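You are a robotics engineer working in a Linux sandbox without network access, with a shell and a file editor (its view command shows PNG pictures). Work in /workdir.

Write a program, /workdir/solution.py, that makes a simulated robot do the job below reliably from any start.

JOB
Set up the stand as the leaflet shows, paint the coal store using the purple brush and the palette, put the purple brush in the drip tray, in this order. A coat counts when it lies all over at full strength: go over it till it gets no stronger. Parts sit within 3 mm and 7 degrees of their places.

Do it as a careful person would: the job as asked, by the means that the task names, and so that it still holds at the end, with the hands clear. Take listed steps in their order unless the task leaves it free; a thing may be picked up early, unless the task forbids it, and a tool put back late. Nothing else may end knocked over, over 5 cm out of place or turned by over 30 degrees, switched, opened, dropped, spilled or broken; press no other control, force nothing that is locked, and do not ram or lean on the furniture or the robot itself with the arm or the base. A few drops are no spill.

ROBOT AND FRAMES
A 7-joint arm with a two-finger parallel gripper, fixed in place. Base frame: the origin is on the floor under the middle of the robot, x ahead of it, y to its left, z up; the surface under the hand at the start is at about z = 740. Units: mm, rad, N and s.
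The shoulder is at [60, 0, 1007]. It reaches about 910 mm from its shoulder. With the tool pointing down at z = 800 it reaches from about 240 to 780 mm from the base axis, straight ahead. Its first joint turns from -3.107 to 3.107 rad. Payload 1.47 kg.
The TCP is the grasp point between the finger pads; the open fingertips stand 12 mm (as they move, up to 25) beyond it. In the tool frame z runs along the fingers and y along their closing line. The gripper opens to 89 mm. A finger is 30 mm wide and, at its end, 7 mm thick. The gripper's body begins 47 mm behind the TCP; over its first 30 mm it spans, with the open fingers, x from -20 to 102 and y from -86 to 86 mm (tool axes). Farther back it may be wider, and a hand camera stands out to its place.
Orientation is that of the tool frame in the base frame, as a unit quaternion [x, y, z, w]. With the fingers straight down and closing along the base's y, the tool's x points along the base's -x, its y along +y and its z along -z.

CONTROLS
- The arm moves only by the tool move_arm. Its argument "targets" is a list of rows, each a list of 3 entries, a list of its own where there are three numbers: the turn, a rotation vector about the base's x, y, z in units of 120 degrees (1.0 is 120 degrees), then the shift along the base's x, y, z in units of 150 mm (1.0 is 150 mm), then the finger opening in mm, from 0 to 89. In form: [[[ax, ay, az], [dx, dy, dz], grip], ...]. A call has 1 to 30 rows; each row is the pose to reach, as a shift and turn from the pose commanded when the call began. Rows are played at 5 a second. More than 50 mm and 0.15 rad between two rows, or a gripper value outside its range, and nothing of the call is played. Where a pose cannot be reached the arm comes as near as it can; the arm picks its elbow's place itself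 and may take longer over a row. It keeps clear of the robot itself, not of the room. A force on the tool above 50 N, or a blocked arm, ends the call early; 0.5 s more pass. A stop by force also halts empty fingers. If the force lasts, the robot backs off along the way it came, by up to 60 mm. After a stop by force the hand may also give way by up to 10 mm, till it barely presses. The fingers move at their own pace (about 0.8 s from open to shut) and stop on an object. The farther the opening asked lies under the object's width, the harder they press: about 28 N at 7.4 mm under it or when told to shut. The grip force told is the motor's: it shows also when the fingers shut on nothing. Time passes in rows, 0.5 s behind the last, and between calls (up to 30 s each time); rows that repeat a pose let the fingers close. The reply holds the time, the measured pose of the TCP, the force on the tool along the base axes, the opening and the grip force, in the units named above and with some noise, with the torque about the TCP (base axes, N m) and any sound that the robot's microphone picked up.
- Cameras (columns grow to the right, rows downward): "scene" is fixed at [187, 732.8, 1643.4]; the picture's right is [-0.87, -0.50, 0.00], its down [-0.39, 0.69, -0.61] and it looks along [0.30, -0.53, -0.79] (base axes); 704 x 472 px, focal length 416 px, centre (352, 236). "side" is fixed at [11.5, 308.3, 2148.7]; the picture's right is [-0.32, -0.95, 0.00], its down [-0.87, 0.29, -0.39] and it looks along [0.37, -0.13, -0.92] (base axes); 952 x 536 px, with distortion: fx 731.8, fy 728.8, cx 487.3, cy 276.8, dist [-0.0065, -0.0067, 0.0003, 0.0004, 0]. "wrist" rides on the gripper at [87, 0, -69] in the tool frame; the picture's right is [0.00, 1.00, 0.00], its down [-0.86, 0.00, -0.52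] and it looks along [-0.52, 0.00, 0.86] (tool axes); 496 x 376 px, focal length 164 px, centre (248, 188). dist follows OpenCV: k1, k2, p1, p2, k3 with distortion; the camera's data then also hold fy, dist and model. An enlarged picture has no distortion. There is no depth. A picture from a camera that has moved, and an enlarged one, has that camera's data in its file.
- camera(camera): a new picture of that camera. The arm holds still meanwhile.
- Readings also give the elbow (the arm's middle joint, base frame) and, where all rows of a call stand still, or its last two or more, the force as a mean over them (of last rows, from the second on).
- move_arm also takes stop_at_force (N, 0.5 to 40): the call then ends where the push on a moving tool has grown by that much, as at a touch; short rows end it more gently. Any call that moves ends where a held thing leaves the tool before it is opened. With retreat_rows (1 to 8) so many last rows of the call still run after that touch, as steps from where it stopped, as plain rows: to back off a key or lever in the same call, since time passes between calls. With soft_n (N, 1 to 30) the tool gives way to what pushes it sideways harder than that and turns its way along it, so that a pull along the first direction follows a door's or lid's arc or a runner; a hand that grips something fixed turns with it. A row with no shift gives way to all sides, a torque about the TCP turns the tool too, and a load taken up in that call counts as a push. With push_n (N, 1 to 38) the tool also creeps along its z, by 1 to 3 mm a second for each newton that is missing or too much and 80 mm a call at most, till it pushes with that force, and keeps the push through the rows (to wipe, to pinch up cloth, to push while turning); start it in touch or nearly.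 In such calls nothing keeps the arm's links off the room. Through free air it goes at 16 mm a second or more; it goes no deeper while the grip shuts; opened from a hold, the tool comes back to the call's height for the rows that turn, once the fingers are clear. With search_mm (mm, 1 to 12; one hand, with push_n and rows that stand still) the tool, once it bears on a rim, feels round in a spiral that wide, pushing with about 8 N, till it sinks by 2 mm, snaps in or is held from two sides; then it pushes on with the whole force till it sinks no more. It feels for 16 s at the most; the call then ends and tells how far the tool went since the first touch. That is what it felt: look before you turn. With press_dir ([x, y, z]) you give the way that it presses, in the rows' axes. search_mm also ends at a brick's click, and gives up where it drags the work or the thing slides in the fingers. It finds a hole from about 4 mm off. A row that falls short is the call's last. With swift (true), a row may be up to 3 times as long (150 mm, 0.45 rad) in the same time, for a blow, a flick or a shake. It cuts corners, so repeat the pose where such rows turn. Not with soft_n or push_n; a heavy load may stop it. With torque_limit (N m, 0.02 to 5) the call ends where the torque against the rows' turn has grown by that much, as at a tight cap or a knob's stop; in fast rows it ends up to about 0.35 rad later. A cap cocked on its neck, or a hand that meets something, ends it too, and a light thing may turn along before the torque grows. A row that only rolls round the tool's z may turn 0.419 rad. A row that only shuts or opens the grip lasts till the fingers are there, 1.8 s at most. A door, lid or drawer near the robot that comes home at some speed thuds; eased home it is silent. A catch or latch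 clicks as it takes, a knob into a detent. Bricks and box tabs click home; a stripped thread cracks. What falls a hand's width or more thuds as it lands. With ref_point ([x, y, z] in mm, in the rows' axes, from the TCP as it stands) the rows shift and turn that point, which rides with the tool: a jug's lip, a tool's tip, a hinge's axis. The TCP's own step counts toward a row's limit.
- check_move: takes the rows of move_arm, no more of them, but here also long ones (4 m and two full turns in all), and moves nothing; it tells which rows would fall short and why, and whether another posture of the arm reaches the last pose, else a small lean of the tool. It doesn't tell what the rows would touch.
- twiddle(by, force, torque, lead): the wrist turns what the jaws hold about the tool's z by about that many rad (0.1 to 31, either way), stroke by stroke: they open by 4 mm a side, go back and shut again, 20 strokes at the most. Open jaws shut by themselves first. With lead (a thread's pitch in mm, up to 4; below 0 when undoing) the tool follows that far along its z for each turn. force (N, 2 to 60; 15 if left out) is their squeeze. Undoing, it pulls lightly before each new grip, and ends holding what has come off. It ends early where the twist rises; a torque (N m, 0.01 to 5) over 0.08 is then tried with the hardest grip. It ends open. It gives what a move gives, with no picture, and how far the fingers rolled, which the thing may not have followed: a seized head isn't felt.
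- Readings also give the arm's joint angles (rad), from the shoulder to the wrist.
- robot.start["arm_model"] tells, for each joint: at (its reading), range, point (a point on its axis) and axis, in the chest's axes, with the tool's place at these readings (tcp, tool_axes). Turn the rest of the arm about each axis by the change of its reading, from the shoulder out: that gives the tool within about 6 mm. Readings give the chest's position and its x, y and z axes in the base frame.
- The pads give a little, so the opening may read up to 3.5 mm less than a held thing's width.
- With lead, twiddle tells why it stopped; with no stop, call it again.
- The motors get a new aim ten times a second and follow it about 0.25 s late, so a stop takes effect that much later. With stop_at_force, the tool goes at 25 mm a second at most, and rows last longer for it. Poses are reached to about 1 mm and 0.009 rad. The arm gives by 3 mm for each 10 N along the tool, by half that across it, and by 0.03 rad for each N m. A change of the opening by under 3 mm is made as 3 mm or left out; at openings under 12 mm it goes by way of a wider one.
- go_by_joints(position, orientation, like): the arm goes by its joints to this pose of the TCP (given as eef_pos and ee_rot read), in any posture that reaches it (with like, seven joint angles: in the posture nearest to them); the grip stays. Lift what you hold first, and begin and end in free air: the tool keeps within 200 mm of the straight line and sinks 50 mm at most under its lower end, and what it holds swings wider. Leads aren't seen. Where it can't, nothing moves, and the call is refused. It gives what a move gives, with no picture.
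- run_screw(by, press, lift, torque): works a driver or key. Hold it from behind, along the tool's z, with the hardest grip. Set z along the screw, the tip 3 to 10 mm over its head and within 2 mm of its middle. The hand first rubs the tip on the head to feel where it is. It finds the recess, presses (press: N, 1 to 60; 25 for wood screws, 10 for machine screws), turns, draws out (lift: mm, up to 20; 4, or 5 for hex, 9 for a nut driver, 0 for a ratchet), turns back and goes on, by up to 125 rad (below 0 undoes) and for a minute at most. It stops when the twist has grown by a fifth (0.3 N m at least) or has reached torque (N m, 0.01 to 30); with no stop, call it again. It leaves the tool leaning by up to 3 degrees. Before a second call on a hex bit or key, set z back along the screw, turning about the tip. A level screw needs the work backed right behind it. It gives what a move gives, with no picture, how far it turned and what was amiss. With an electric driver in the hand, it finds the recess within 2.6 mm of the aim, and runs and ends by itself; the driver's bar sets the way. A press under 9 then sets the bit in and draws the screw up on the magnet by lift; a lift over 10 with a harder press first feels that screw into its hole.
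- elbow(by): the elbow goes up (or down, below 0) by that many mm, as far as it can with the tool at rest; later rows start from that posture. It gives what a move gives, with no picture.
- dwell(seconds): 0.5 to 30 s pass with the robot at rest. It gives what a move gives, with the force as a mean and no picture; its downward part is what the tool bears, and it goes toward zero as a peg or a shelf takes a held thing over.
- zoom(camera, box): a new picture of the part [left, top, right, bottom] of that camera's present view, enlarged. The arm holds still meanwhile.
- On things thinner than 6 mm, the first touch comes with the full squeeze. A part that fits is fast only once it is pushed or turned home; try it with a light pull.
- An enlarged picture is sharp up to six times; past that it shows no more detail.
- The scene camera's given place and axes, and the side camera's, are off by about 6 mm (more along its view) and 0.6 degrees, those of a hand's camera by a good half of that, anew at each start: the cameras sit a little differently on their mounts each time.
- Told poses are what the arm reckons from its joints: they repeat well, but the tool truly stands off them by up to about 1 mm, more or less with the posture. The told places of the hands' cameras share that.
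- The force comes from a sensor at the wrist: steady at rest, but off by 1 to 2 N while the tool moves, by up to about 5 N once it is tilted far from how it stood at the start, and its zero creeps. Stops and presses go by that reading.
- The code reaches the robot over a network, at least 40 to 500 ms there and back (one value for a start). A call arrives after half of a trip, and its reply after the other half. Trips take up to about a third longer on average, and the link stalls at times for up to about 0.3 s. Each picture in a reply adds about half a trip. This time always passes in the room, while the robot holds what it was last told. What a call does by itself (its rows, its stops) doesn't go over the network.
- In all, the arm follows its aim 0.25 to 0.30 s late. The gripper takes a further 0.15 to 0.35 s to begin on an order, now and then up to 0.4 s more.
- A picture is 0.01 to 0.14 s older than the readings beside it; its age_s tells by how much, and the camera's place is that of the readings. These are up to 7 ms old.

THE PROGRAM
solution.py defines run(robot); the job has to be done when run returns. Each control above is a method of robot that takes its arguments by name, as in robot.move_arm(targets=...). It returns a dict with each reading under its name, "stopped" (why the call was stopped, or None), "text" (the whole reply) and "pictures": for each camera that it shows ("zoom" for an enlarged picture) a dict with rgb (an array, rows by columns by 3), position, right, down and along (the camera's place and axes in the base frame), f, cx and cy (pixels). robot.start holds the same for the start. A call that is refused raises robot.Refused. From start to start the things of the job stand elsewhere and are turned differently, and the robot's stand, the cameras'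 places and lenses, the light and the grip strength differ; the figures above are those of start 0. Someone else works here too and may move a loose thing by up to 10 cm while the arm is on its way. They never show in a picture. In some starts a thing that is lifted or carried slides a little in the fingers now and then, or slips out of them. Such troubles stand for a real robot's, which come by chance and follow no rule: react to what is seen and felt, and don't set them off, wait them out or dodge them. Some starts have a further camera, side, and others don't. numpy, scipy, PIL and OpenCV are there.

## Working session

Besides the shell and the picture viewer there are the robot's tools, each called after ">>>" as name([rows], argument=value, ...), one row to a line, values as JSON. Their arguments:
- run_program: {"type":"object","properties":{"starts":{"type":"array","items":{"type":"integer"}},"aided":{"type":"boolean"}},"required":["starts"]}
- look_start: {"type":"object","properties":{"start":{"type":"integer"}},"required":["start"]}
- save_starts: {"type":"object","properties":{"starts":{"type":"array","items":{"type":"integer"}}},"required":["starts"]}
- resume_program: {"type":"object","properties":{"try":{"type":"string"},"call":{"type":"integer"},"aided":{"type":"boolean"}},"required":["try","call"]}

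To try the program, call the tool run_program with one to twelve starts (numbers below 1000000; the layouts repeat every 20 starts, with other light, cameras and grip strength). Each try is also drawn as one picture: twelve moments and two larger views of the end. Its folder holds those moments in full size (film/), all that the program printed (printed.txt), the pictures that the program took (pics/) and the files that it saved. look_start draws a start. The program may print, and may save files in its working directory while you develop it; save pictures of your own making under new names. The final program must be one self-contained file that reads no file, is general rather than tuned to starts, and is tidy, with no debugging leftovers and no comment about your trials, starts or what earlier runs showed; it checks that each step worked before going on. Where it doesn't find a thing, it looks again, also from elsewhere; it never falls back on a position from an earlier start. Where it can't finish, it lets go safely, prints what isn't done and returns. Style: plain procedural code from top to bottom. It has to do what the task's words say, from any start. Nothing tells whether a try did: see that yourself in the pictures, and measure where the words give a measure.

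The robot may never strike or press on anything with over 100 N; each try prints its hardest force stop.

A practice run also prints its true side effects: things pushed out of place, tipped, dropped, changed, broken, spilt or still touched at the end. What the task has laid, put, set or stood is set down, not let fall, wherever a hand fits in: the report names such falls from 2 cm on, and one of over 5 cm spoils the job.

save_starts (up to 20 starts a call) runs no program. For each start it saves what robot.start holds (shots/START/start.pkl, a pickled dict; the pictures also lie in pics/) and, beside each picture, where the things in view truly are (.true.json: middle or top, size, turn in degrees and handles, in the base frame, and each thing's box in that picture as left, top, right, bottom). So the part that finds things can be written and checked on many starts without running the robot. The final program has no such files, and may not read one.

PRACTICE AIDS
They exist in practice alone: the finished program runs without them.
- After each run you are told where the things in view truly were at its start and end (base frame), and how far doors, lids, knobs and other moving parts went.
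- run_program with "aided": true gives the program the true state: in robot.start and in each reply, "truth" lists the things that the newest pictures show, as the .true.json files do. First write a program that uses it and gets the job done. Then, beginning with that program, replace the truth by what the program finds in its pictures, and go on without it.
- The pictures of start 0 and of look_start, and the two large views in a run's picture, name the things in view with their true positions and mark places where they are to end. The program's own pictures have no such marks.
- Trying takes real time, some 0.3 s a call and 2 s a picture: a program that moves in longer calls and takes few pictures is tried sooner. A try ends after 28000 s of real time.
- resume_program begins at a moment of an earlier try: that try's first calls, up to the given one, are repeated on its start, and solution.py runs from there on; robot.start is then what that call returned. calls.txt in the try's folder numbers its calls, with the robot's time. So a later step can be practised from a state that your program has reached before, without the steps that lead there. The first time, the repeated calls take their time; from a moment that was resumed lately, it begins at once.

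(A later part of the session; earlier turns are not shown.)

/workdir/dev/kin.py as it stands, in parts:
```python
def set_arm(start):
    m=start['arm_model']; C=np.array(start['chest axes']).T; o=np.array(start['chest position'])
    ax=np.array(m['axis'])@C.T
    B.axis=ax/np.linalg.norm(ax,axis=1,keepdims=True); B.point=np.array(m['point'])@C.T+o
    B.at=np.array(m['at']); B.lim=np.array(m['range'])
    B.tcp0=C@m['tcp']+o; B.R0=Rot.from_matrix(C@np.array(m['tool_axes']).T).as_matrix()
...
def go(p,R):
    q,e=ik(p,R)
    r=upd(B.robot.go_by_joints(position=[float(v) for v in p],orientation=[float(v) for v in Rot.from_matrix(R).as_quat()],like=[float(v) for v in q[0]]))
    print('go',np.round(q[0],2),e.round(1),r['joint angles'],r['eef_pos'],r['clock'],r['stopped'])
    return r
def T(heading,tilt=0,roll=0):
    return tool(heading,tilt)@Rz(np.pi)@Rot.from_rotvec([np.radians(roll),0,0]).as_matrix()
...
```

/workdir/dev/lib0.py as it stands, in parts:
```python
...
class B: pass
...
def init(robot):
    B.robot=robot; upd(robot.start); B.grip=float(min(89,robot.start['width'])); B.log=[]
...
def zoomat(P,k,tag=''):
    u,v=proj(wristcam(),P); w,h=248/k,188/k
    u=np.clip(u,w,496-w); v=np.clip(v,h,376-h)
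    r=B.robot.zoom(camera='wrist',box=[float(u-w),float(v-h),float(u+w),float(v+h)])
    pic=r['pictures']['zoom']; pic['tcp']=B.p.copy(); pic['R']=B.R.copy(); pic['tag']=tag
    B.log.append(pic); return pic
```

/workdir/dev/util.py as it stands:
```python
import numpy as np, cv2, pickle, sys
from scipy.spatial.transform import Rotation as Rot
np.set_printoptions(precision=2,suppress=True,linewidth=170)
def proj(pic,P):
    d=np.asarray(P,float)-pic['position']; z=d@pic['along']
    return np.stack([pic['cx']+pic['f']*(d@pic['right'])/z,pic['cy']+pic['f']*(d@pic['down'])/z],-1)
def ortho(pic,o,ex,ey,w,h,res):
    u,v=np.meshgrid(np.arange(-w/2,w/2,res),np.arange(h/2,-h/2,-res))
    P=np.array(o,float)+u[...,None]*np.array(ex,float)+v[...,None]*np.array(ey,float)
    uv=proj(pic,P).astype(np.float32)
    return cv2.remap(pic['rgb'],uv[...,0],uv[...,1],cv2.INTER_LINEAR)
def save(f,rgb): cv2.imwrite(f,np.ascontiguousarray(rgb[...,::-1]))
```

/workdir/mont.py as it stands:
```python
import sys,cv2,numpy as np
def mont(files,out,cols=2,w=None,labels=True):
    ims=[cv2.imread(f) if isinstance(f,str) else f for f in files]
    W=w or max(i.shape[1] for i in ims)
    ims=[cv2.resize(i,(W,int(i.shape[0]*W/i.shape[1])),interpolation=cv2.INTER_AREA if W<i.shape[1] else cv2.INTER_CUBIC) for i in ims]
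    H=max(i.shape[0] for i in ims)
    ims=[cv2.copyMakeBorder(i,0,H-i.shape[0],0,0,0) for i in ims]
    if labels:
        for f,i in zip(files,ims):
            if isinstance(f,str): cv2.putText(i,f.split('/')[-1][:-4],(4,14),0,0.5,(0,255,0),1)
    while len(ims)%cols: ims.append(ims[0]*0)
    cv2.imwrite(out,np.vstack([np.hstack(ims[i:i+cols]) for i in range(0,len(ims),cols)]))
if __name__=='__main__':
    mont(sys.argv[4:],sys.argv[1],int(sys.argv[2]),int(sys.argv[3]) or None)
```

View /tmp/a.png

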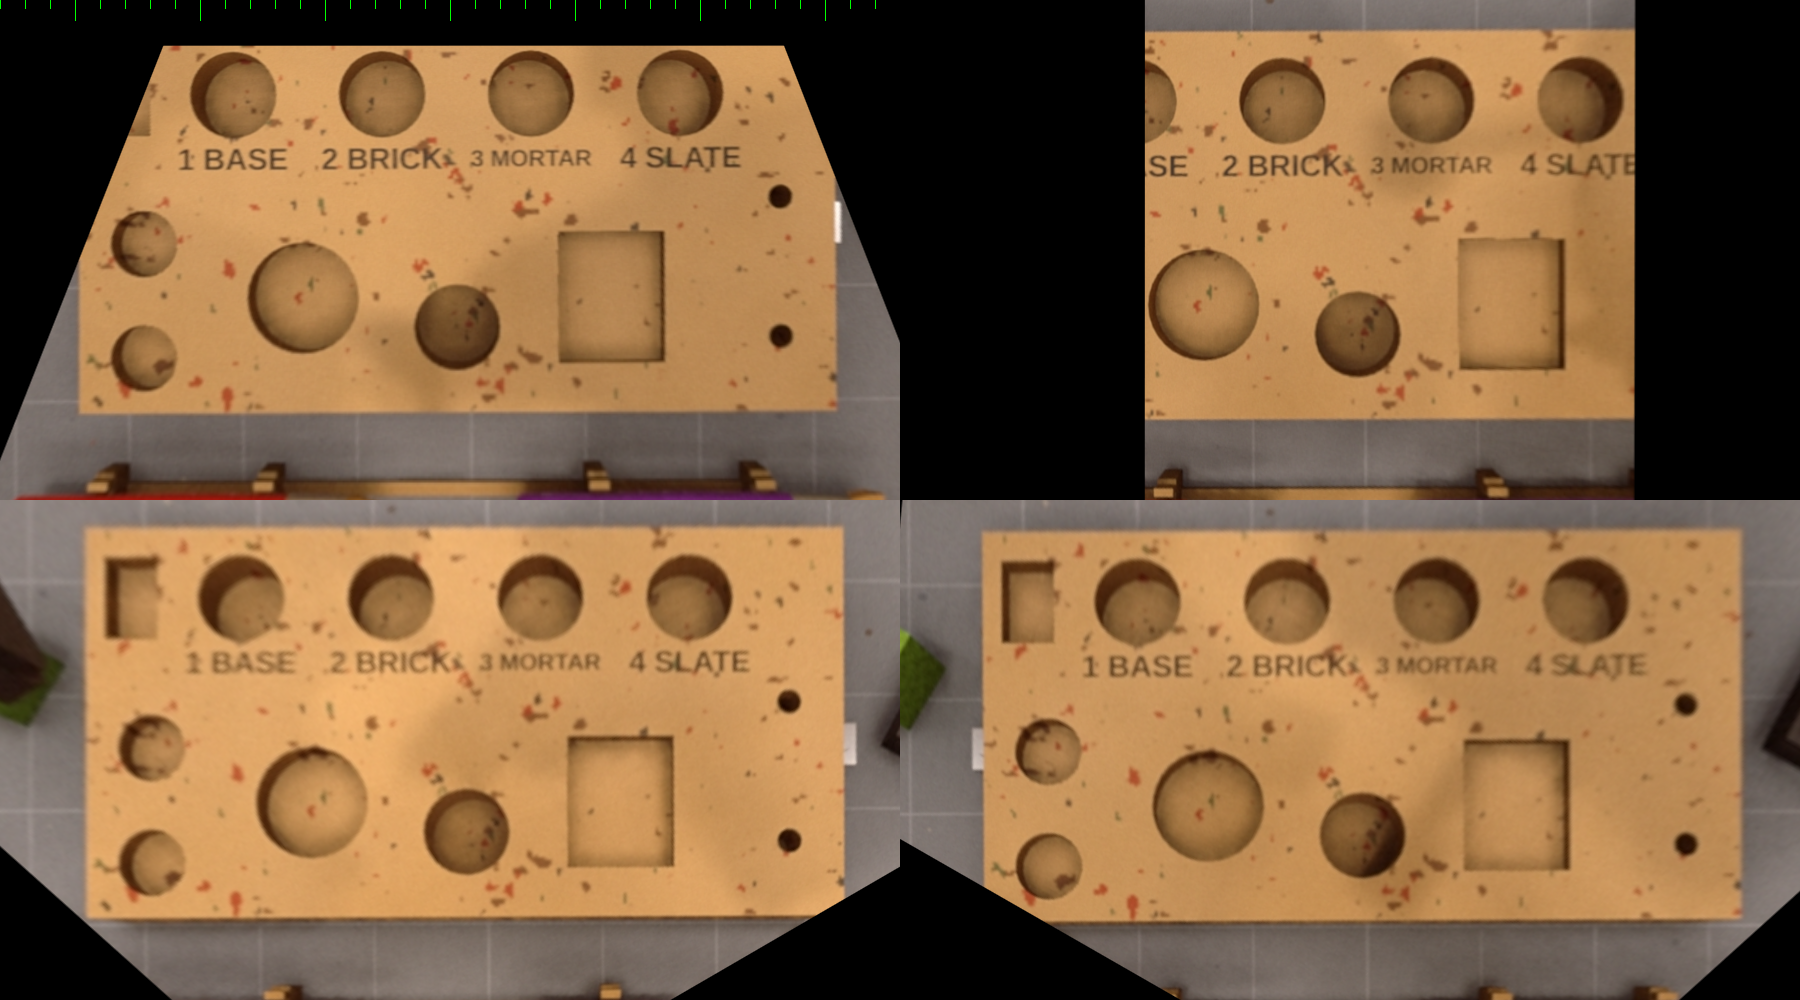

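```bash
cd /workdir; cat >> dev/util.py <<'E'
from scipy.optimize import least_squares
from scipy.ndimage import map_coordinates
def Rz(a): return Rot.from_rotvec([0,0,a]).as_matrix()
def circle(x,y,z,r,n=40):
    a=np.arange(n)*2*np.pi/n; c,s=np.cos(a),np.sin(a)
    return np.stack([x+r*c,y+r*s,z+0*a,-s,c,0*a],1)
def line(a,b,n=10,m=.06):
    a,b=np.array(a,float),np.array(b,float); t=np.linspace(m,1-m,n)[:,None]
    return np.hstack([a+t*(b-a),np.tile((b-a)/np.linalg.norm(b-a),(n,1))])
def rect(x,y,z,w,h,n=10):
    c=[[x-w/2,y-h/2,z],[x+w/2,y-h/2,z],[x+w/2,y+h/2,z],[x-w/2,y+h/2,z]]
    return np.vstack([line(c[i],c[(i+1)%4],n) for i in range(4)])
def find_edges(pic,uv,nrm,L,sign=0):
    if 'g' not in pic: pic['g']=cv2.GaussianBlur(pic['rgb'].astype(np.float32),(0,0),.7)
    s=np.arange(-L-1,L+1.01,.5)
    tg=nrm[:,::-1]*[1,-1]
    pr=0
    for k in (-1.5,0,1.5):
        q=(uv[:,None]+s[None,:,None]*nrm[:,None]+k*tg[:,None]).astype(np.float32)
        pr=pr+cv2.remap(pic['g'],q[...,0],q[...,1],cv2.INTER_LINEAR,borderMode=cv2.BORDER_REPLICATE)/3
    d=pr[:,2:]-pr[:,:-2]; g=np.linalg.norm(d,axis=2)
    g=np.where(d[...,0]*np.reshape(sign,(-1,1))<0,0,g)
    k=g[:,1:-1].argmax(1)+1; i=np.arange(len(k))
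    a,b,c=g[i,k-1],g[i,k],g[i,k+1]
    off=s[k+1]+.5*np.clip(.5*(a-c)/np.minimum(a-2*b+c,-1e-6),-.5,.5)
    H,W=pic['rgb'].shape[:2]
    ok=(uv[:,0]>L+2)&(uv[:,0]<W-L-3)&(uv[:,1]>L+2)&(uv[:,1]<H-L-3)&(b>=a)&(b>=c)
    return off,b*ok
def corr(pic,c):
    A=np.stack([pic['right'],pic['down'],pic['along']],1)
    A2=A@Rot.from_rotvec(c[3:6]/100).as_matrix()
    return dict(pic,position=pic['position']+A@c[:3],right=A2[:,0],down=A2[:,1],along=A2[:,2],f=pic['f']*(1+(c[6]/100 if len(c)>6 else 0)))
def draw(pic,P,k=1,col=(0,255,0),im=None):
    if im is None: im=cv2.resize(pic['rgb'],None,fx=k,fy=k,interpolation=cv2.INTER_CUBIC)
    for u,v in proj(pic,P): cv2.circle(im,(int(((u+.5)*k-.5)*16),int(((v+.5)*k-.5)*16)),12,col,-1,cv2.LINE_AA,4)
    return im
E
cat > /tmp/t.py <<'E'
import sys; sys.path.insert(0,'dev')
from util import *
L=[p for r in ('005','004') for p in pickle.load(open(f'runs/{r}_start0/log.pkl','rb')) if p['tag']=='stand']
if sys.argv[1]=='a': L=L[:9]
for p in L: p['g']=cv2.GaussianBlur(p['rgb'].astype(np.float32),(0,0),.7); p['cx']-=float(sys.argv[2]); p['cy']-=float(sys.argv[2])
C=[[-89.2,49.6,17.2],[-29.2,49.6,17.2],[30.4,49.6,17.2],[90.4,49.6,17.2],[-124.8,-10.4,13.2],[-124.8,-56,13.2],[-60.8,-32,22.2],[1.2,-43.6,17.1],[130,8.4,4.7],[130,-47.2,4.7]]
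Q=[[-133,49.8,21,32.4],[62.6,-31.8,42,51.6]]
x=np.r_[np.zeros(7),591,265,762,-90,303.2,156,np.ravel(C),np.ravel(Q)]
def model(x):
    E=[rect(0,0,0,x[11],x[12],40)]+[circle(c[0],c[1],0,c[2]) for c in x[13:43].reshape(-1,3)]+[rect(q[0],q[1],0,q[2],q[3]) for q in x[43:].reshape(-1,4)]
    E=np.vstack(E); R=Rz(np.radians(x[10]))
    return E[:,:3]@R.T+x[7:10],E[:,3:]@R.T
sg=np.r_[-np.ones(160),np.ones(480)]
for Lw in (9,6,4,3,2,2,2):
    P,Tn=model(x); obs=[]
    for p in L:
        pc=corr(p,x[:7]); uv=proj(pc,P); t=proj(pc,P+Tn)-uv; t/=np.linalg.norm(t,axis=1,keepdims=True); n=t[:,::-1]*[-1,1]
        off,g=find_edges(p,uv,n,Lw,sg); ok=g>6
        obs.append((ok,(uv+off[:,None]*n)[ok],n[ok]))
    def res(x):
        P,_=model(x)
        return np.concatenate([((proj(corr(p,x[:7]),P[ok])-uv)*n).sum(1) for p,(ok,uv,n) in zip(L,obs)]+[x[6:7]*100])
    s=least_squares(res,x,loss='cauchy',f_scale=max(.4,Lw/5),max_nfev=8); x=s.x
    print(Lw,len(s.fun),np.median(abs(s.fun)),x[:13])
print(x[13:43].reshape(-1,3)); print(x[43:].reshape(-1,4))
P,_=model(x)
for p,(ok,uv,n) in zip(L,obs):
    f=lambda d:((proj(corr(p,x[:7]),P[ok]+d)-uv)*n).sum(1)
    s=least_squares(f,np.zeros(3),loss='cauchy',f_scale=.4); print(p['tcp'],s.x,np.median(abs(s.fun)))
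save('/tmp/a.png',np.vstack([np.hstack([draw(corr(L[i],x[:7]),P,2) for i in j]) for j in ((0,3),(5,8))]))
E
python3 /tmp/t.py a 0.5;python3 /tmp/t.py b 0.5 | tail -29
```

```text
9 3708 0.5049062900645778 [  0.95   0.76   0.01  -0.03  -0.13   0.54   0.12 592.16 266.22 761.6  -90.12 303.62 155.81]
6 3712 0.21156870239956657 [  1.93   1.32   2.39   0.54  -0.39   0.17  -0.25 592.12 265.62 759.3  -89.95 304.97 156.66]
4 3736 0.18337328679217596 [  1.69 -25.12  46.34   0.57  -0.28   0.13  -0.32 592.07 265.69 708.2  -89.91 304.87 156.61]
3 3755 0.1762869721374425 [  1.7  -24.82  45.97   0.58  -0.29   0.13  -0.35 592.07 265.69 708.74 -89.92 304.85 156.6 ]
2 3766 0.1720137113230077 [  1.69 -24.41  45.39   0.59  -0.29   0.14  -0.39 592.06 265.7  709.53 -89.92 304.86 156.6 ]
2 3762 0.1721557671456523 [  1.69 -24.69  45.82   0.58  -0.29   0.14  -0.38 592.06 265.69 709.01 -89.92 304.85 156.59]
2 3762 0.17224640262449425 [  1.7  -24.45  45.44   0.59  -0.29   0.14  -0.39 592.06 265.7  709.46 -89.92 304.85 156.59]
[[ -90.18   49.94   17.26]
 [ -30.09   49.97   17.27]
 [  29.96   49.94   17.25]
 [  90.     49.94   17.27]
 [-126.17   -9.99   13.29]
 [-126.2   -56.08   13.28]
 [ -62.12  -32.05   22.29]
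 [  -0.03  -44.01   17.14]
 [ 130.27    8.06    4.56]
 [ 130.25  -48.02    4.52]]
[[-134.13   50.     20.99   33.08]
 [  62.06  -32.04   42.79   52.97]]
[500.5 260.3 930.2] [-0.11  0.1   0.11] 0.09798716976329078
[500.2 159.3 899.8] [ 0.06 -0.05 -0.05] 0.1510372170539646
[500.7 358.9 900.1] [-0.02 -0.04 -0.07] 0.09265070569456615
[569.8 200.9 899.8] [-0.08  0.29 -0.07] 0.12380688811202412
[569.5 120.  900.3] [ 0.28 -0.34 -0.21] 0.172219237490974
[570.1 300.6 899.8] [-0.1   0.04  0.06] 0.10418384615516177
[570.3 398.8 900.6] [ 0.21 -0.22 -0.13] 0.11145487516106996
[569.7 260.3 929.6] [ 0.03 -0.04 -0.07] 0.12683589797454578
[570.1 259.8 929.9] [0.03 0.06 0.03] 0.11961454505509954
2 7252 0.17763534408340625 [  1.84   2.58  -0.34   0.48  -0.32   0.12  -0.   592.1  265.72 762.07 -89.91 304.76 156.59]
2 7252 0.17773605437487955 [  1.84   2.58  -0.34   0.48  -0.32   0.12  -0.   592.1  265.72 762.07 -89.91 304.76 156.59]
[[ -90.07   49.95   17.22]
 [ -30.01   49.98   17.24]
 [  30.02   49.93   17.19]
 [  90.04   49.93   17.21]
 [-126.1    -9.99   13.26]
 [-126.13  -56.06   13.26]
 [ -62.04  -32.06   22.28]
 [   0.03  -44.03   17.1 ]
 [ 130.21    8.06    4.43]
 [ 130.24  -48.04    4.45]]
[[-134.01   50.09   20.93   32.75]
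 [  62.07  -32.05   42.84   53.01]]
[500.5 260.3 930.2] [-0.13  0.09  0.13] 0.13507197847469998
[500.2 159.3 899.8] [ 0.06 -0.23  0.07] 0.1557520162993341
[500.7 358.9 900.1] [ 0.01 -0.07 -0.1 ] 0.12590524847679596
[569.8 200.9 899.8] [-0.15  0.12 -0.04] 0.11750025358786781
[569.5 120.  900.3] [ 0.16 -0.64 -0.12] 0.1498046818033985
[570.1 300.6 899.8] [-0.08 -0.03  0.12] 0.10110285812823556
[570.3 398.8 900.6] [ 0.25 -0.27 -0.08] 0.11279452170556874
[569.7 260.3 929.6] [ 0.    0.16 -0.1 ] 0.10900661270385026
[570.1 259.8 929.9] [ 0.07  0.09 -0.03] 0.10337857833322521
[559.  260.3 959.8] [ 0.01 -0.13 -0.17] 0.12753462285269312
[600.3 260.7 929.3] [ 0.02 -0.08 -0.05] 0.09259239838820005
[581.2 258.1 950. ] [-0.09  0.06  0.1 ] 0.1430520847019604
[569.1 261.2 960. ] [-0.06  0.19 -0.08] 0.13039305901142512
[519.7 160.7 900.1] [ 0.45 -0.02  0.11] 0.16471827316676874
[520.6 339.4 899.7] [ 0.11  0.08 -0.14] 0.13567850023776076
```

```bash
cd /workdir; cat dev/lib0.py dev/kin.py > solution.py; cat >> solution.py <<'E'
def run(robot):
    init(robot); set_arm(robot.start)
    go([520,260,1000],T(0))
    for i in range(6):
        r=robot.dwell(seconds=0.5); pic=robot.camera(camera='wrist')['pictures']['wrist'] if i%3==0 else pic; print(r['eef_pos'],r['ee_rot'],pic['position'],r['wrist_force'])
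    for p,R in [([560,260,930],T(0,15)),([600,200,930],T(90,-20)),([600,330,930],T(-90,-20)),([560,260,930],T(150,20))]:
        go(p,R); zoomat([590,265,760],1.6,'stand')
    go([560,260,1100],T(150,-10)); zoomat([800,260,850],1,'leaflet')
    go([560,260,1050],T(-140,-25)); zoomat([800,260,850],1,'leaflet')
    go([450,260,1000],T(0,55)); zoomat([800,260,850],1,'leaflet')
    objs={'cream':[500,540,775],'cup':[434,32,753],'beaker':[389,586,764],'sponge':[617,459,755],'handle':[374,-47,768],'cradle':[597,45,747],'store':[668,-45,774],'palette':[480,-59,749],'rtip':[432,320,756],'rend':[432,420,756],'ptip':[474,115,756],'pend':[474,215,756],'tray':[407,164,744]}
    for k,c in objs.items():
        az=np.degrees(np.arctan2(c[1],c[0]-60))
        for h,dd in ((-120,40),(0,-50),(120,40)):
            R=T(az+h); p=np.array([c[0],c[1],875.])+R[:,0]*dd
            go(p,R); zoomat(c,(5 if k!='store' else 4) if k!='tray' else 2,k)
    pickle.dump(B.log,open('log.pkl','wb'))
E

```

```text
(no output)
```

>>> run_program(starts=[0], aided=true)

```text
start 0: the program ran to its end; ended at 183 s after 101 calls; force stops 0; side effects: none; picture: runs/006_start0/film.png
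truly, at the start (base frame, mm): stubby brown paint pot middle [581.0, 538.0, 775.0], turned 29.0 degrees; stubby red paint pot middle [674.0, 560.0, 775.0], turned 60.0 degrees; stubby cream paint pot middle [500.0, 540.0, 775.0], turned 64.0 degrees; stubby grey paint pot middle [415.0, 519.0, 775.0], turned -157.0 degrees; thimble cup middle [434.0, 32.0, 753.0], turned -80.0 degrees; thimble cup middle [375.0, 25.0, 753.0], turned 15.0 degrees; brush washing beaker middle [389.0, 586.0, 764.0], turned -92.0 degrees; dabbing sponge middle [617.0, 459.0, 755.0], turned -121.0 degrees; wooden painting handle middle [374.0, -47.0, 768.0], turned -36.0 degrees; model cradle middle [597.0, 45.0, 747.0], turned 151.0 degrees; coal store middle [668.0, -45.0, 774.0], turned 0.0 degrees; palette middle [480.0, -59.0, 749.0], turned -62.0 degrees; red round brush middle [432.0, 372.0, 756.0], turned 1.0 degrees; red round brush middle [474.0, 372.0, 756.0], turned 1.0 degrees; purple brush middle [474.0, 166.0, 756.0], turned 1.0 degrees; drip tray top [407.0, 164.0, 744.0], turned -90.0 degrees
truly, at the end (base frame, mm): stubby brown paint pot middle [581.0, 538.0, 775.0], turned 29.0 degrees; stubby red paint pot middle [674.0, 560.0, 775.0], turned 60.0 degrees; stubby cream paint pot middle [500.0, 540.0, 775.0], turned 64.0 degrees; stubby grey paint pot middle [415.0, 519.0, 775.0], turned -157.0 degrees; thimble cup middle [434.0, 32.0, 753.0], turned -80.0 degrees; thimble cup middle [375.0, 25.0, 753.0], turned 15.0 degrees; brush washing beaker middle [389.0, 586.0, 764.0], turned -92.0 degrees; dabbing sponge middle [617.0, 459.0, 755.0], turned -121.0 degrees; wooden painting handle middle [374.0, -47.0, 768.0], turned -36.0 degrees; model cradle middle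 [597.0, 45.0, 747.0], turned 151.0 degrees; coal store middle [668.0, -45.0, 774.0], turned 0.0 degrees; palette middle [480.0, -59.0, 749.0], turned -62.0 degrees; red round brush middle [432.0, 372.0, 756.0], turned 1.0 degrees; red round brush middle [474.0, 372.0, 756.0], turned 1.0 degrees; purple brush middle [474.0, 166.0, 756.0], turned 1.0 degrees; drip tray top [407.0, 164.0, 744.0], turned -90.0 degrees
.005, -2.019] [650.7, -9.1, 875.0] 113.2 None
go [-0.23 -0.08  0.    2.42 -0.    0.81  2.01] [0.] [-0.143, -0.08, -0.08, 2.417, -0.012, 0.803, 2.021] [455.6, -90.3, 874.7] 118.6 None
go [-0.14 -0.18  0.    2.52 -0.    0.8   0.  ] [0.] [-0.068, -0.185, -0.07, 2.527, -0.021, 0.798, 0.017] [430.4, -51.6, 874.8] 121.7 None
go [-0.05 -0.08  0.    2.42 -0.    0.81 -2.01] [0.] [0.042, -0.08, -0.094, 2.417, -0.009, 0.806, -2.0] [464.9, -21.8, 875.1] 124.9 None
go [ 0.64  0.12 -0.    2.17 -0.    0.84  2.02] [0.] [0.616, 0.124, 0.024, 2.173, -0.009, 0.845, 2.025] [438.9, 280.7, 875.0] 130.2 None
go [ 0.71  0.03 -0.    2.29 -0.    0.82  0.  ] [0.] [0.553, 0.03, 0.157, 2.292, -0.007, 0.824, 0.005] [393.8, 287.0, 875.2] 133.3 None
go [ 0.78  0.12 -0.    2.17 -0.    0.84 -2.02] [0.] [0.667, 0.127, 0.119, 2.168, -0.016, 0.85, -2.011] [394.4, 333.7, 875.0] 136.6 None
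go [ 0.78  0.34 -0.    1.88 -0.    0.92  2.03] [0.] [0.789, 0.337, -0.009, 1.878, 0.009, 0.927, 2.019] [445.0, 382.3, 875.3] 142.0 None
go [ 0.85  0.24 -0.    2.02 -0.    0.88  0.  ] [0.] [0.775, 0.243, 0.075, 2.016, -0.026, 0.883, 0.019] [399.2, 382.3, 874.9] 145.1 None
go [ 0.91  0.34 -0.    1.88 -0.    0.92 -2.03] [0.] [0.867, 0.337, 0.047, 1.883, -0.021, 0.923, -2.014] [392.5, 428.0, 874.3] 148.2 None
go [ 0.19 -0.06  0.    2.4  -0.    0.81  2.01] [0.] [0.375, -0.065, -0.19, 2.4, -0.012, 0.805, 2.019] [463.6, 76.0, 874.5] 153.6 None
go [ 0.27 -0.16  0.    2.51 -0.    0.8   0.  ] [0.] [0.29, -0.162, -0.019, 2.505, -0.005, 0.799, 0.002] [426.0, 101.7, 874.7] 156.7 None
go [ 0.35 -0.06  0.    2.4  -0.    0.81 -2.01] [0.] [0.442, -0.061, -0.084, 2.395, -0.009, 0.81, -2.007] [445.6, 143.5, 875.2] 159.8 None
go [ 0.4   0.05 -0.    2.26 -0.    0.83  2.02] [0.] [0.414, 0.051, -0.012, 2.265, 0.002, 0.826, 2.014] [472.1, 174.9, 874.9] 165.2 None
go [ 0.48 -0.05  0.    2.38 -0.    0.81  0.  ] [0.] [0.429, -0.049, 0.049, 2.381, 0.003, 0.806, -0.002] [429.3, 192.1, 875.2] 168.3 None
go [ 0.56  0.05 -0.    2.26 -0.    0.83 -2.02] [0.] [0.45, 0.054, 0.106, 2.26, -0.007, 0.831, -2.009] [440.7, 236.7, 875.1] 171.5 None
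go [ 0.35 -0.21  0.    2.55 -0.    0.8   2.  ] [0.] [0.323, -0.213, 0.024, 2.553, 0.005, 0.799, 1.998] [404.3, 124.3, 875.3] 176.8 None
go [ 0.44 -0.33 -0.    2.66  0.    0.81  0.  ] [0.] [0.487, -0.326, -0.045, 2.656, -0.019, 0.81, 0.017] [362.1, 143.2, 875.2] 179.9 None
go [ 0.54 -0.21  0.    2.55 -0.    0.8  -2.  ] [0.] [0.59, -0.211, -0.052, 2.55, -0.017, 0.805, -1.984] [374.5, 186.8, 875.2] 183.0 None
```

```bash
cd /workdir; head -8 runs/006_start0/printed.txt; f=($(ls runs/006_start0/pics/*zoom.png)); python3 mont.py /tmp/a.png 3 0 ${f[@]:4:3}; python3 mont.py /tmp/b.png 6 330 ${f[@]:7:39}
```

```text
go [ 0.51  0.18 -0.    1.73 -0.    1.24  0.51] [0.] [0.527, 0.178, -0.016, 1.728, 0.005, 1.236, 0.51] [520.6, 259.8, 999.7] 4.2 None
[520.3, 259.8, 999.6] [1.0, 0.001, 0.0, -0.001] [ 607.6  259.9 1069. ] [-0.6, -0.4, 0.1]
[520.3, 259.9, 999.5] [1.0, 0.001, 0.0, -0.001] [ 607.6  259.9 1069. ] [-0.4, -0.5, 0.3]
[520.3, 259.8, 999.5] [1.0, 0.001, 0.0, -0.001] [ 607.6  259.9 1069. ] [-0.5, -0.4, 0.2]
[520.3, 259.8, 999.5] [1.0, 0.001, 0.0, -0.001] [ 607.6  259.9 1069. ] [-0.5, -0.4, 0.2]
[520.3, 259.8, 999.5] [1.0, 0.001, 0.0, -0.001] [ 607.6  259.9 1069. ] [-0.5, -0.5, 0.2]
[520.3, 259.8, 999.5] [1.0, 0.001, 0.0, -0.001] [ 607.6  259.9 1069. ] [-0.4, -0.5, 0.2]
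go [ 0.52  0.2  -0.01  1.98 -0.19  0.74  0.64] [0.] [0.552, 0.195, -0.037, 1.981, -0.173, 0.745, 0.63] [559.3, 260.3, 930.1] 11.9 None
```

View /tmp/b.png

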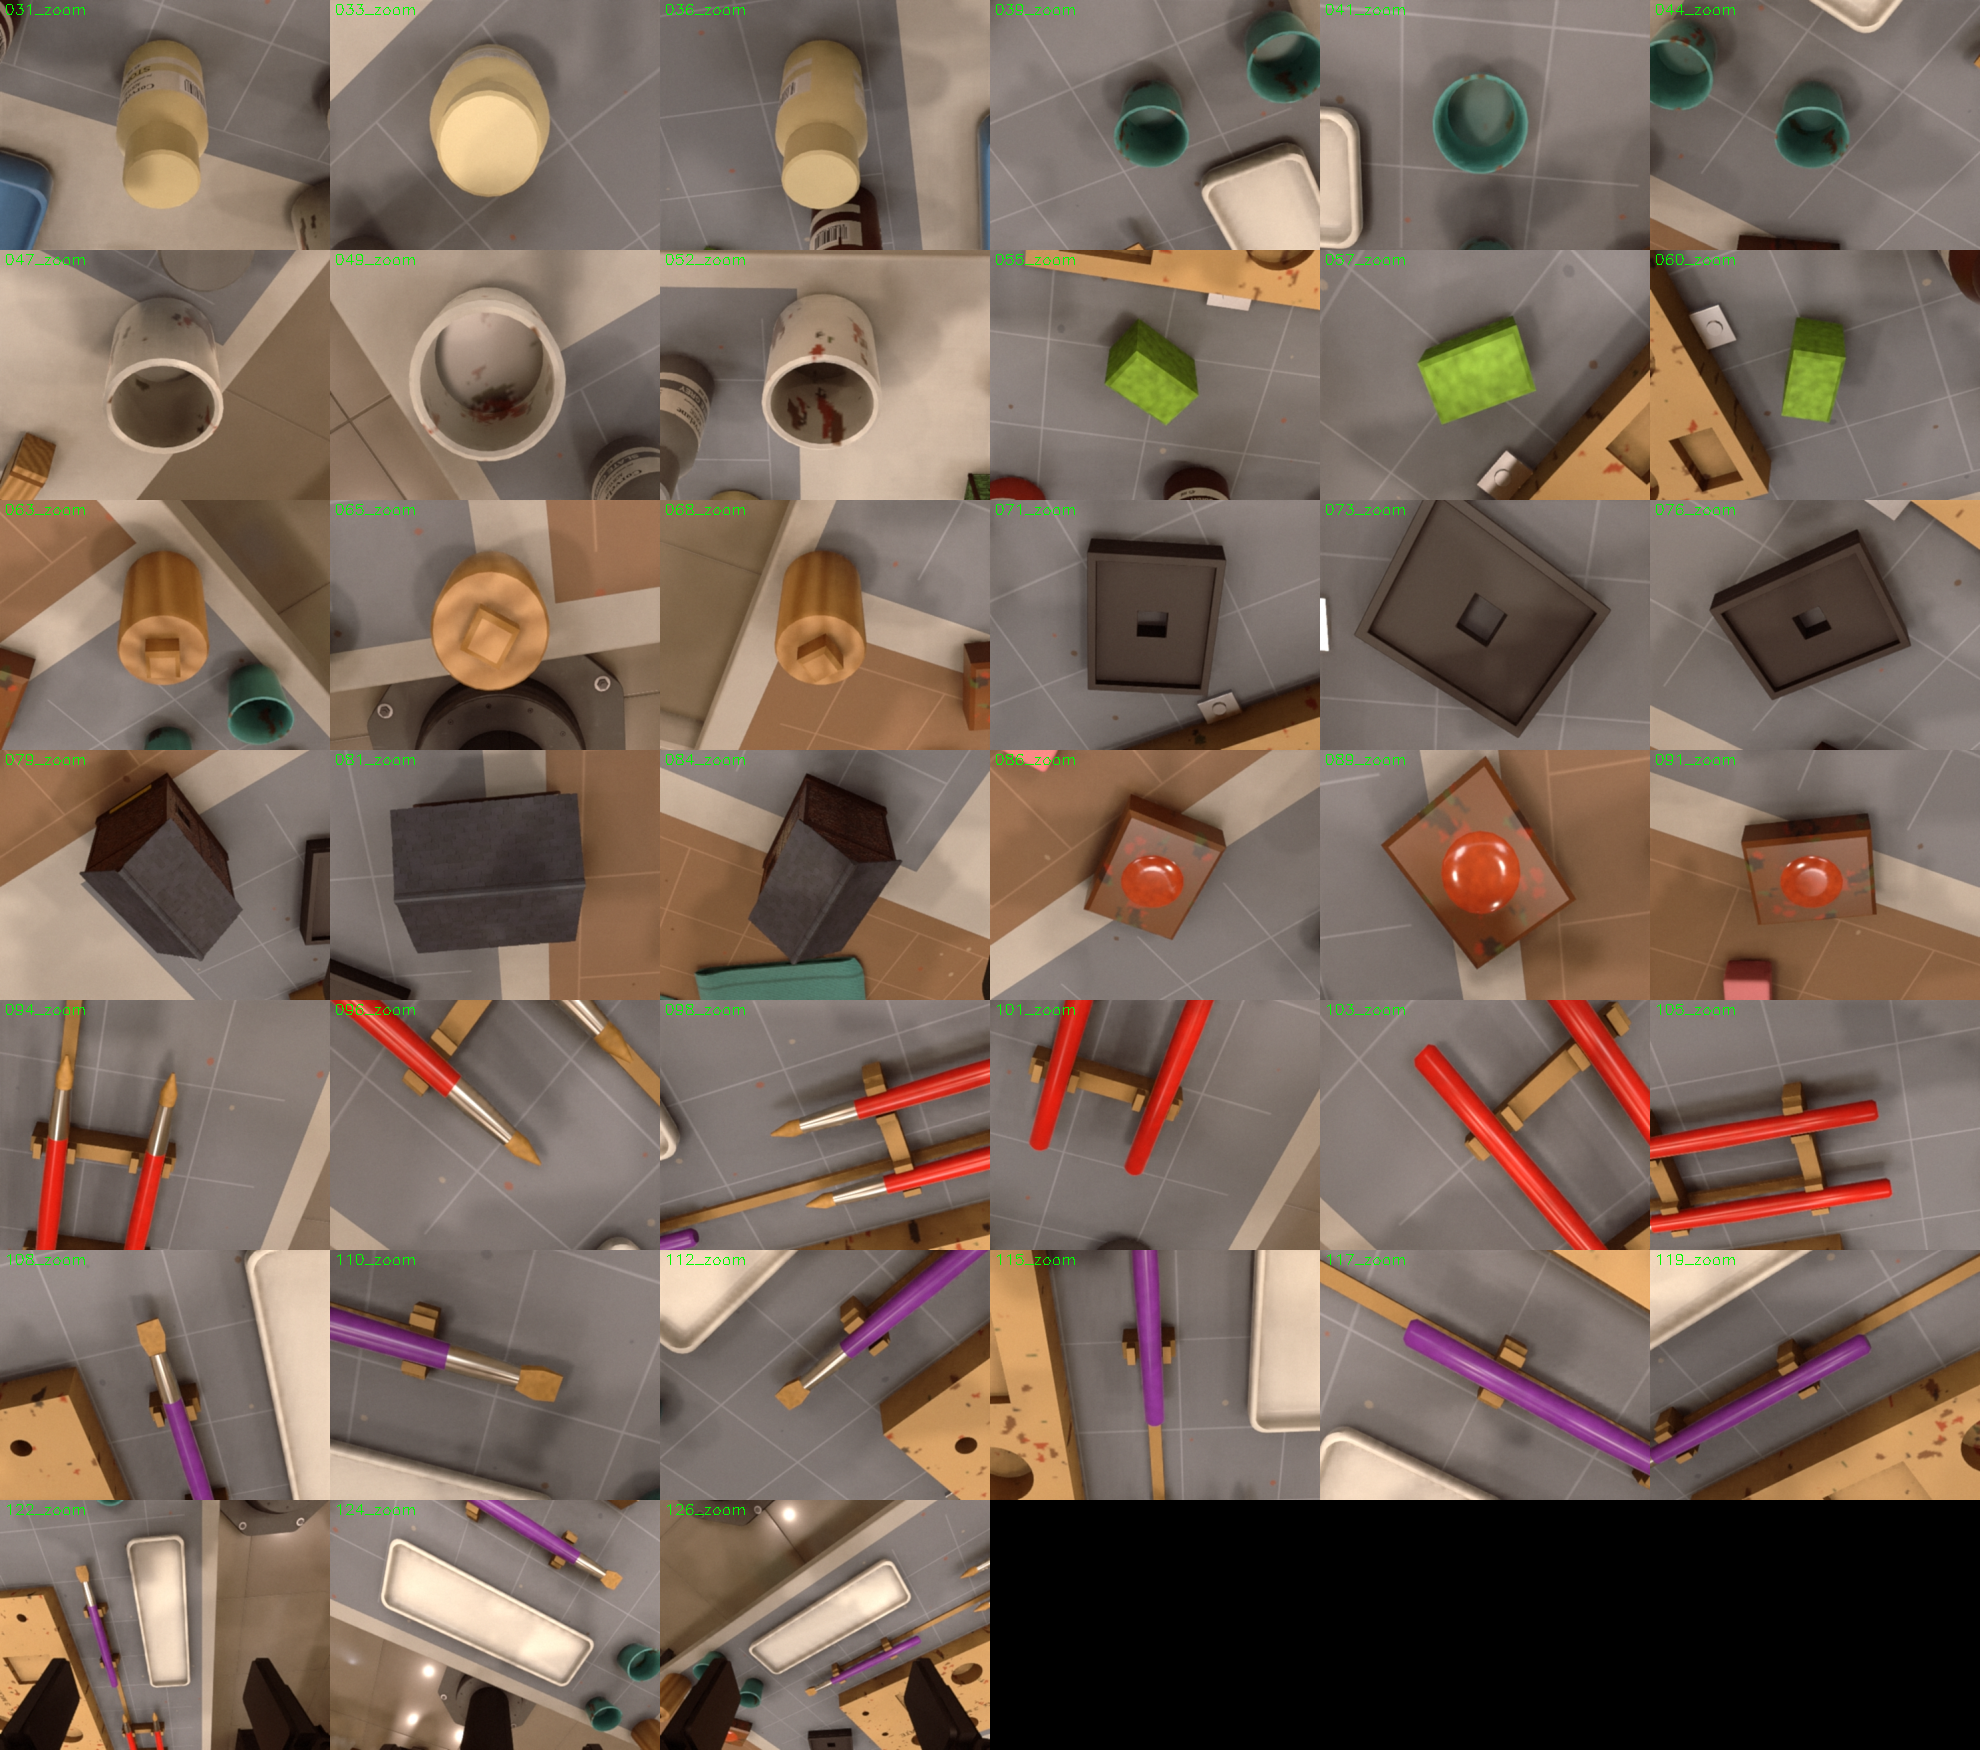

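View /tmp/a.png

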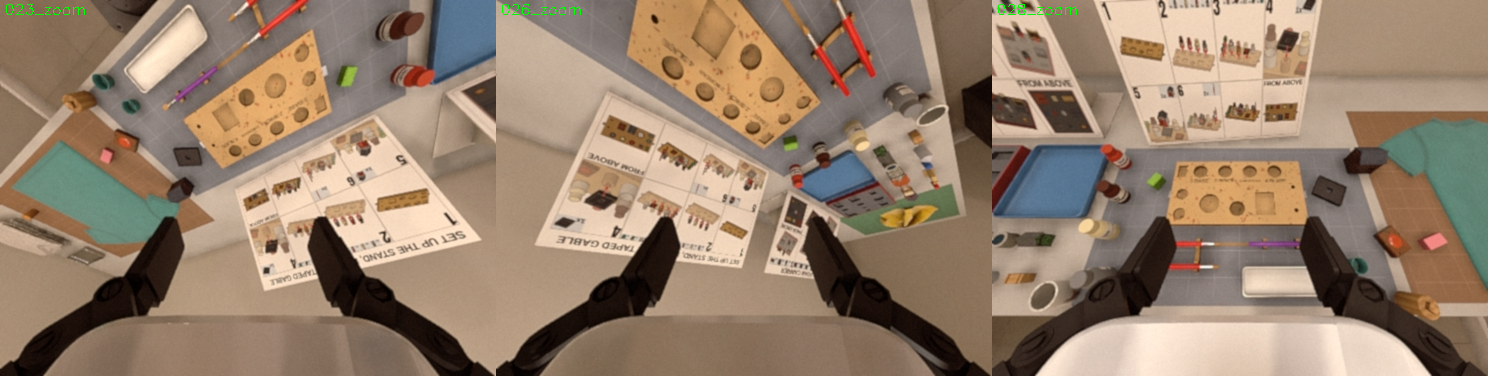

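```bash
cd /workdir; cat > /tmp/t.py <<'E'
import sys; sys.path.insert(0,'dev')
from util import *
ALL=[p for r in ('006','005','004') for p in pickle.load(open(f'runs/{r}_start0/log.pkl','rb'))]
L=[p for p in ALL if p['tag']=='stand']
gam=float(sys.argv[1])
for p in ALL: p['g']=cv2.GaussianBlur(255*(p['rgb'].astype(np.float32)/255)**gam,(0,0),.7); p['cx']-=.5; p['cy']-=.5
C=[[-90,50,17.2],[-30,50,17.2],[30.,50,17.2],[90.,50,17.2],[-126,-10,13.2],[-126,-56,13.2],[-62,-32,22.2],[0,-44,17.1],[130,8,4.7],[130,-48,4.7]]
Q=[[-134,50,21,33],[62,-32,43,53]]
x=np.r_[1.8,2.6,-.3,.5,-.3,.1,0,592,265.7,762,-90,304.2,156,np.ravel(C),np.ravel(Q)]
def model(x):
    E=[rect(0,0,0,x[11],x[12],40)]+[circle(c[0],c[1],0,c[2]) for c in x[13:43].reshape(-1,3)]+[rect(q[0],q[1],0,q[2],q[3]) for q in x[43:].reshape(-1,4)]
    E=np.vstack(E); R=Rz(np.radians(x[10]))
    return E[:,:3]@R.T+x[7:10],E[:,3:]@R.T
sg=np.r_[-np.ones(160),np.ones(480)]
for Lw in (3,2,2):
    P,Tn=model(x); obs=[]
    for p in L:
        pc=corr(p,x[:7]); uv=proj(pc,P); t=proj(pc,P+Tn)-uv; t/=np.linalg.norm(t,axis=1,keepdims=True); n=t[:,::-1]*[-1,1]
        off,g=find_edges(p,uv,n,Lw,sg); ok=g>6
        obs.append((ok,(uv+off[:,None]*n)[ok],n[ok]))
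    def res(x):
        P,_=model(x)
        return np.concatenate([((proj(corr(p,x[:7]),P[ok])-uv)*n).sum(1) for p,(ok,uv,n) in zip(L,obs)]+[x[6:7]*100])
    s=least_squares(res,x,loss='cauchy',f_scale=max(.4,Lw/5),max_nfev=8); x=s.x
print(Lw,len(s.fun),np.median(abs(s.fun)),x[:13])
print(x[13:43].reshape(-1,3).T); print(x[43:].reshape(-1,4))
print('cam in tool',np.mean([p['R'].T@(corr(p,x[:7])['position']-p['tcp']) for p in L],0), np.mean([p['R'].T@(p['position']-p['tcp']) for p in L],0))
pickle.dump([corr(p,x[:7]) for p in ALL],open('/tmp/all0.pkl','wb'))
E
python3 /tmp/t.py 1; python3 /tmp/t.py 2.2
cat > /tmp/t2.py <<'E'
import sys; sys.path.insert(0,'dev')
from util import *
A=pickle.load(open('/tmp/all0.pkl','rb'))
# finger profile on the plane x=15 of the tool
ims=[]
for p in A:
    if p['tag'].startswith('fing'):
        R=p['R']; im=ortho(dict(p,rgb=(255*(p['rgb']/255.)**.5).astype(np.uint8)),p['tcp']+R@[15,40,-20],R[:,1],R[:,2],100,110,.2)
        for y in range(-10,91,10): cv2.line(im,(int((y+10)*5),0),(int((y+10)*5),550),(0,255,0) if y else (255,0,0))
        for z in range(-70,31,10): cv2.line(im,(0,int((35-z)*5)),(500,int((35-z)*5)),(0,255,0) if z else (255,0,0))
        ims.append(im)
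save('/tmp/a.png',np.hstack(ims))
E
python3 /tmp/t2.py
```

```text
2 9228 0.18401844540275475 [  1.99   2.3    0.39   0.49  -0.39   0.18  -0.12 592.04 265.64 761.59 -89.96 304.78 156.57]
[[ -90.04  -29.99   30.01   90.   -126.08 -126.13  -62.04    0.03  130.19  130.22]
 [  49.94   49.99   49.94   49.93   -9.99  -56.06  -32.01  -44.      8.08  -48.01]
 [  17.21   17.25   17.19   17.19   13.24   13.24   22.27   17.1     4.36    4.4 ]]
[[-133.97   50.06   20.89   32.76]
 [  62.05  -32.03   42.83   53.  ]]
cam in tool [ 84.35   2.   -70.19] [ 86.52   0.01 -69.34]
2 9224 0.15439804951935968 [  1.99   2.32   0.46   0.5   -0.39   0.18  -0.16 592.01 265.65 761.67 -89.95 304.45 156.27]
[[ -90.07  -30.     30.04   90.03 -126.13 -126.17  -62.06    0.05  130.18  130.19]
 [  50.     50.03   49.99   49.95   -9.95  -56.03  -31.99  -44.      8.05  -48.02]
 [  17.36   17.38   17.34   17.35   13.37   13.37   22.4    17.27    4.68    4.72]]
[[-134.03   50.11   21.24   33.13]
 [  62.07  -32.01   43.     53.15]]
cam in tool [ 84.3    1.99 -70.15] [ 86.52   0.01 -69.34]
```

View /tmp/a.png

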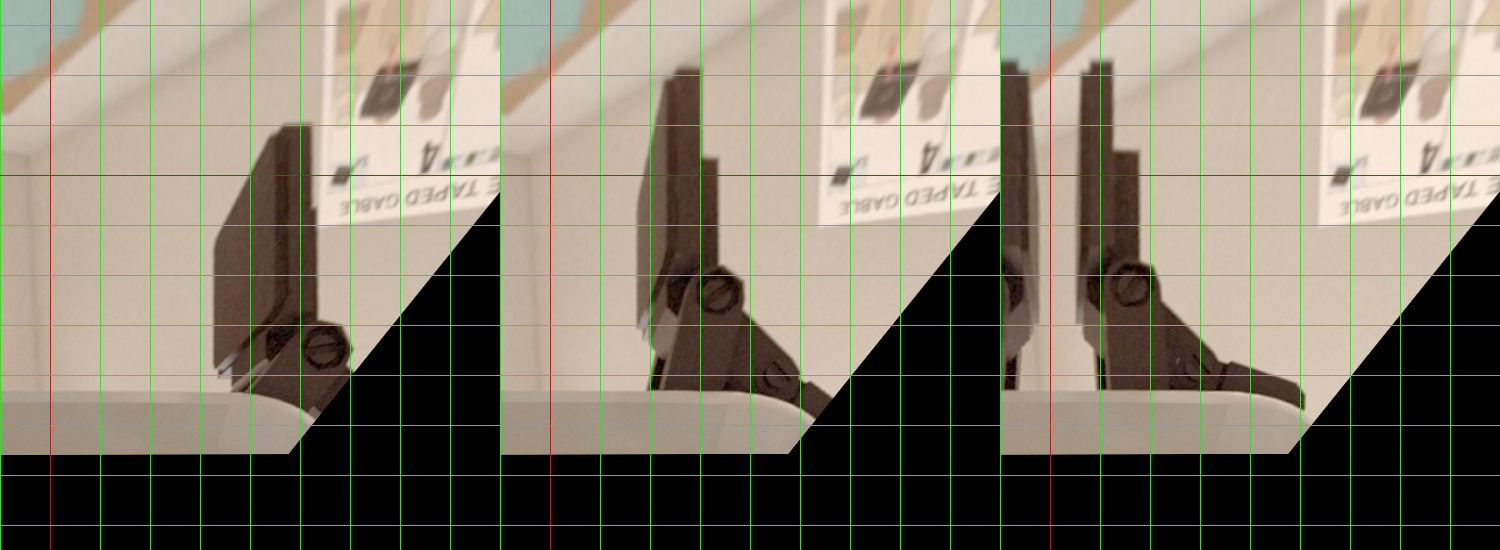

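```bash
cd /workdir; cat > /tmp/shape.py <<'E'
import sys; sys.path.insert(0,'dev')
from util import *
A=pickle.load(open('/tmp/all0.pkl','rb'))
def rings(spec,cam,n=60):
    # spec list of (r,z,mode) mode: 'all','near','far'
    out=[];vis=[]
    for r,z,m in spec:
        c=circle(0,0,z,r,n); d=(cam[:2]-c[:,:2]); d/=np.linalg.norm(d,axis=1,keepdims=True); f=(d*c[:,:2]).sum(1)/r
        out.append(c); vis.append({'all':f>-2,'near':f>.15,'far':f<-.15}[m])
    return np.vstack(out),np.concatenate(vis)
def sil(r0,z0,r1,z1,cam,n=10):
    out=[]
    for sgn in (-1,1):
        d=np.hypot(*cam[:2]); k=(r1-r0)/(z1-z0); rc=r0+k*(cam[2]-z0)
        a=np.arctan2(cam[1],cam[0])+sgn*np.arccos(np.clip(rc/d,-1,1))
        out.append(line([r0*np.cos(a),r0*np.sin(a),z0],[r1*np.cos(a),r1*np.sin(a),z1],n))
    return np.vstack(out),np.full(2*n,abs(rc/d)<.9)
def box(w,d,z0,z1,cam,top=True,n=14):
    E=[rect(0,0,z1,w,d,n),rect(0,0,z0,w,d,n)]; f=[cam[1]<-d/2-15,cam[0]>w/2+15,cam[1]>d/2+15,cam[0]<-w/2-15]
    V=[np.ones(4*n,bool)*top,np.repeat(f,n)]
    for i,(x,y) in enumerate([(-1,-1),(1,-1),(1,1),(-1,1)]):
        E.append(line([x*w/2,y*d/2,z0],[x*w/2,y*d/2,z1],5,.2)); V.append(np.full(5,f[i] or f[i-1]))
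    return np.vstack(E),np.concatenate(V)
def cat(*a): return np.vstack([x[0] for x in a]),np.concatenate([x[1] for x in a])
def allv(E): return E,np.ones(len(E),bool)
def store(g,c):
    w,d,ze,zr,pw,pd,ph,ww,wd=g
    E=[line([s*w/2,-d/2,ze],[s*w/2,d/2,ze],14) for s in (-1,1)]+[line([s*w/2,t*d/2,ze],[0,t*d/2,zr],10) for s in (-1,1) for t in (-1,1)]
    b=box(pw,pd,0,ph,c,False); w_=box(ww,wd,ph+1,32,c,False); w_[1][:112]=False
    return cat(allv(np.vstack(E)),b,w_)
M={
'cream':([500,540,0],[17,13,70,46,53],lambda g,c:cat(rings([(g[0],0,'near'),(g[1],g[2],'far')],c),sil(g[0],2,g[0],42,c),sil(g[1],58,g[1],68,c,5))),
'cup':([434,32,0],[15,13.5,26,13],lambda g,c:cat(rings([(g[0],g[2],'all'),(g[1],g[2],'all'),(g[3],0,'near')],c),sil(g[3],0,g[0],g[2],c))),
'beaker':([389,586,0],[22,19,48,22],lambda g,c:cat(rings([(g[0],g[2],'all'),(g[1],g[2],'all'),(g[3],0,'near')],c),sil(g[3],0,g[0],g[2],c))),
'sponge':([617,459,-121],[20,32,30],lambda g,c:box(g[0],g[1],0,g[2],c)),
'handle':([374,-47,-36],[17,50,12,57],lambda g,c:cat(rings([(g[0],g[1],'all'),(g[0],0,'near')],c),sil(g[0],0,g[0],g[1],c),box(g[2],g[2],g[1],g[3],c))),
'cradle':([597,45,151],[54,68,14,47,61,13,10],lambda g,c:cat(box(g[0],g[1],0,g[2],c),allv(rect(0,0,g[2],g[3],g[4],14)),allv(rect(0,0,g[6],g[5],g[5],8)))),
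'palette':([480,-59,-62],[42,52,15,13,15],lambda g,c:cat(box(g[0],g[1],0,g[2],c),rings([(g[3],g[4],'all')],c))),
'store':([668,-45,0],[49,60,50,69,46,60,5,43,57],store),
'tray':([407,164,-90],[180,50,10],lambda g,c:allv(rect(0,0,g[2],g[0],g[1],14)[np.tile((np.arange(14)>1)&(np.arange(14)<12),4)])),
}
ims=[]
for k in sys.argv[1:]:
    p0,g0,fn=M[k]; L=[p for p in A if p['tag']==k or (k=='store' and p['tag'] in('gable','back','side','top'))]
    x=np.r_[p0,g0].astype(float); x0=x.copy()
    def world(x,p):
        R=Rz(np.radians(x[2])); o=np.r_[x[:2],739.7]; E,v=fn(x[3:],R.T@(p['position']-o))
        return E[:,:3]@R.T+o,E[:,3:]@R.T,v
    for Lw in (5,4,3,2,2):
        obs=[]
        for p in L:
            P,Tn,v=world(x,p); uv=proj(p,P); t=proj(p,P+Tn)-uv; t/=np.linalg.norm(t,axis=1,keepdims=True); n=t[:,::-1]*[-1,1]
            p['g']=cv2.GaussianBlur(255*(p['rgb'].astype(np.float32)/255)**2.2,(0,0),.7)
            off,g=find_edges(p,uv,n,Lw,0); ok=(g>.7)&v; obs.append((ok,(uv+off[:,None]*n)[ok],n[ok]))
        res=lambda x:np.concatenate([((proj(p,world(x,p)[0][ok])-uv)*n).sum(1) for p,(ok,uv,n) in zip(L,obs)]+[(x-x0)*.05])
        s=least_squares(res,x,loss='cauchy',f_scale=max(.5,Lw/4),max_nfev=10); x=s.x
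    print(k,x,np.median(abs(s.fun)))
    for p in L[:4 if k=='store' else 3]:
        P,_,v=world(x,p); ims.append(draw(dict(p,rgb=(255*(p['rgb']/255.)**.7).astype(np.uint8)),P[v],1.3))
while len(ims)%3: ims.append(ims[0]*0)
save('/tmp/a.png',np.vstack([np.hstack(ims[i:i+3]) for i in range(0,len(ims),3)]))
E
python3 /tmp/shape.py cup beaker sponge tray palette; python3 /tmp/shape.py cream handle cradle store
```

```text
cup [434.74  31.88  -0.5   14.73  14.73  25.85  12.01] 0.43619023863915274
beaker [388.79 586.58   1.13  22.    18.93  48.31  21.87] 0.3042439738675782
sponge [ 616.92  459.71 -120.96   20.06   31.95   28.51] 0.2870659534204097
tray [406.91 164.61 -89.78 179.66  49.64  11.78] 0.13863336793658776
palette [480.26 -58.88 -61.9   42.07  52.07  16.2   12.91  18.16] 0.21885502159524625
cream [500.19 540.09   4.28  17.05  12.96  69.45  46.    53.  ] 0.3608520422932717
handle [373.94 -47.14 -36.13  16.02  48.25  12.05  55.6 ] 0.335481265235241
cradle [597.19  45.53 151.39  53.8   67.94  13.8   47.48  61.45  13.05   9.87] 0.30052160824217256
store [668.15 -44.5    0.39  49.14  60.02  50.28  67.41  45.41  57.92 207.89  44.02  59.2 ] 0.3678720347836353
```

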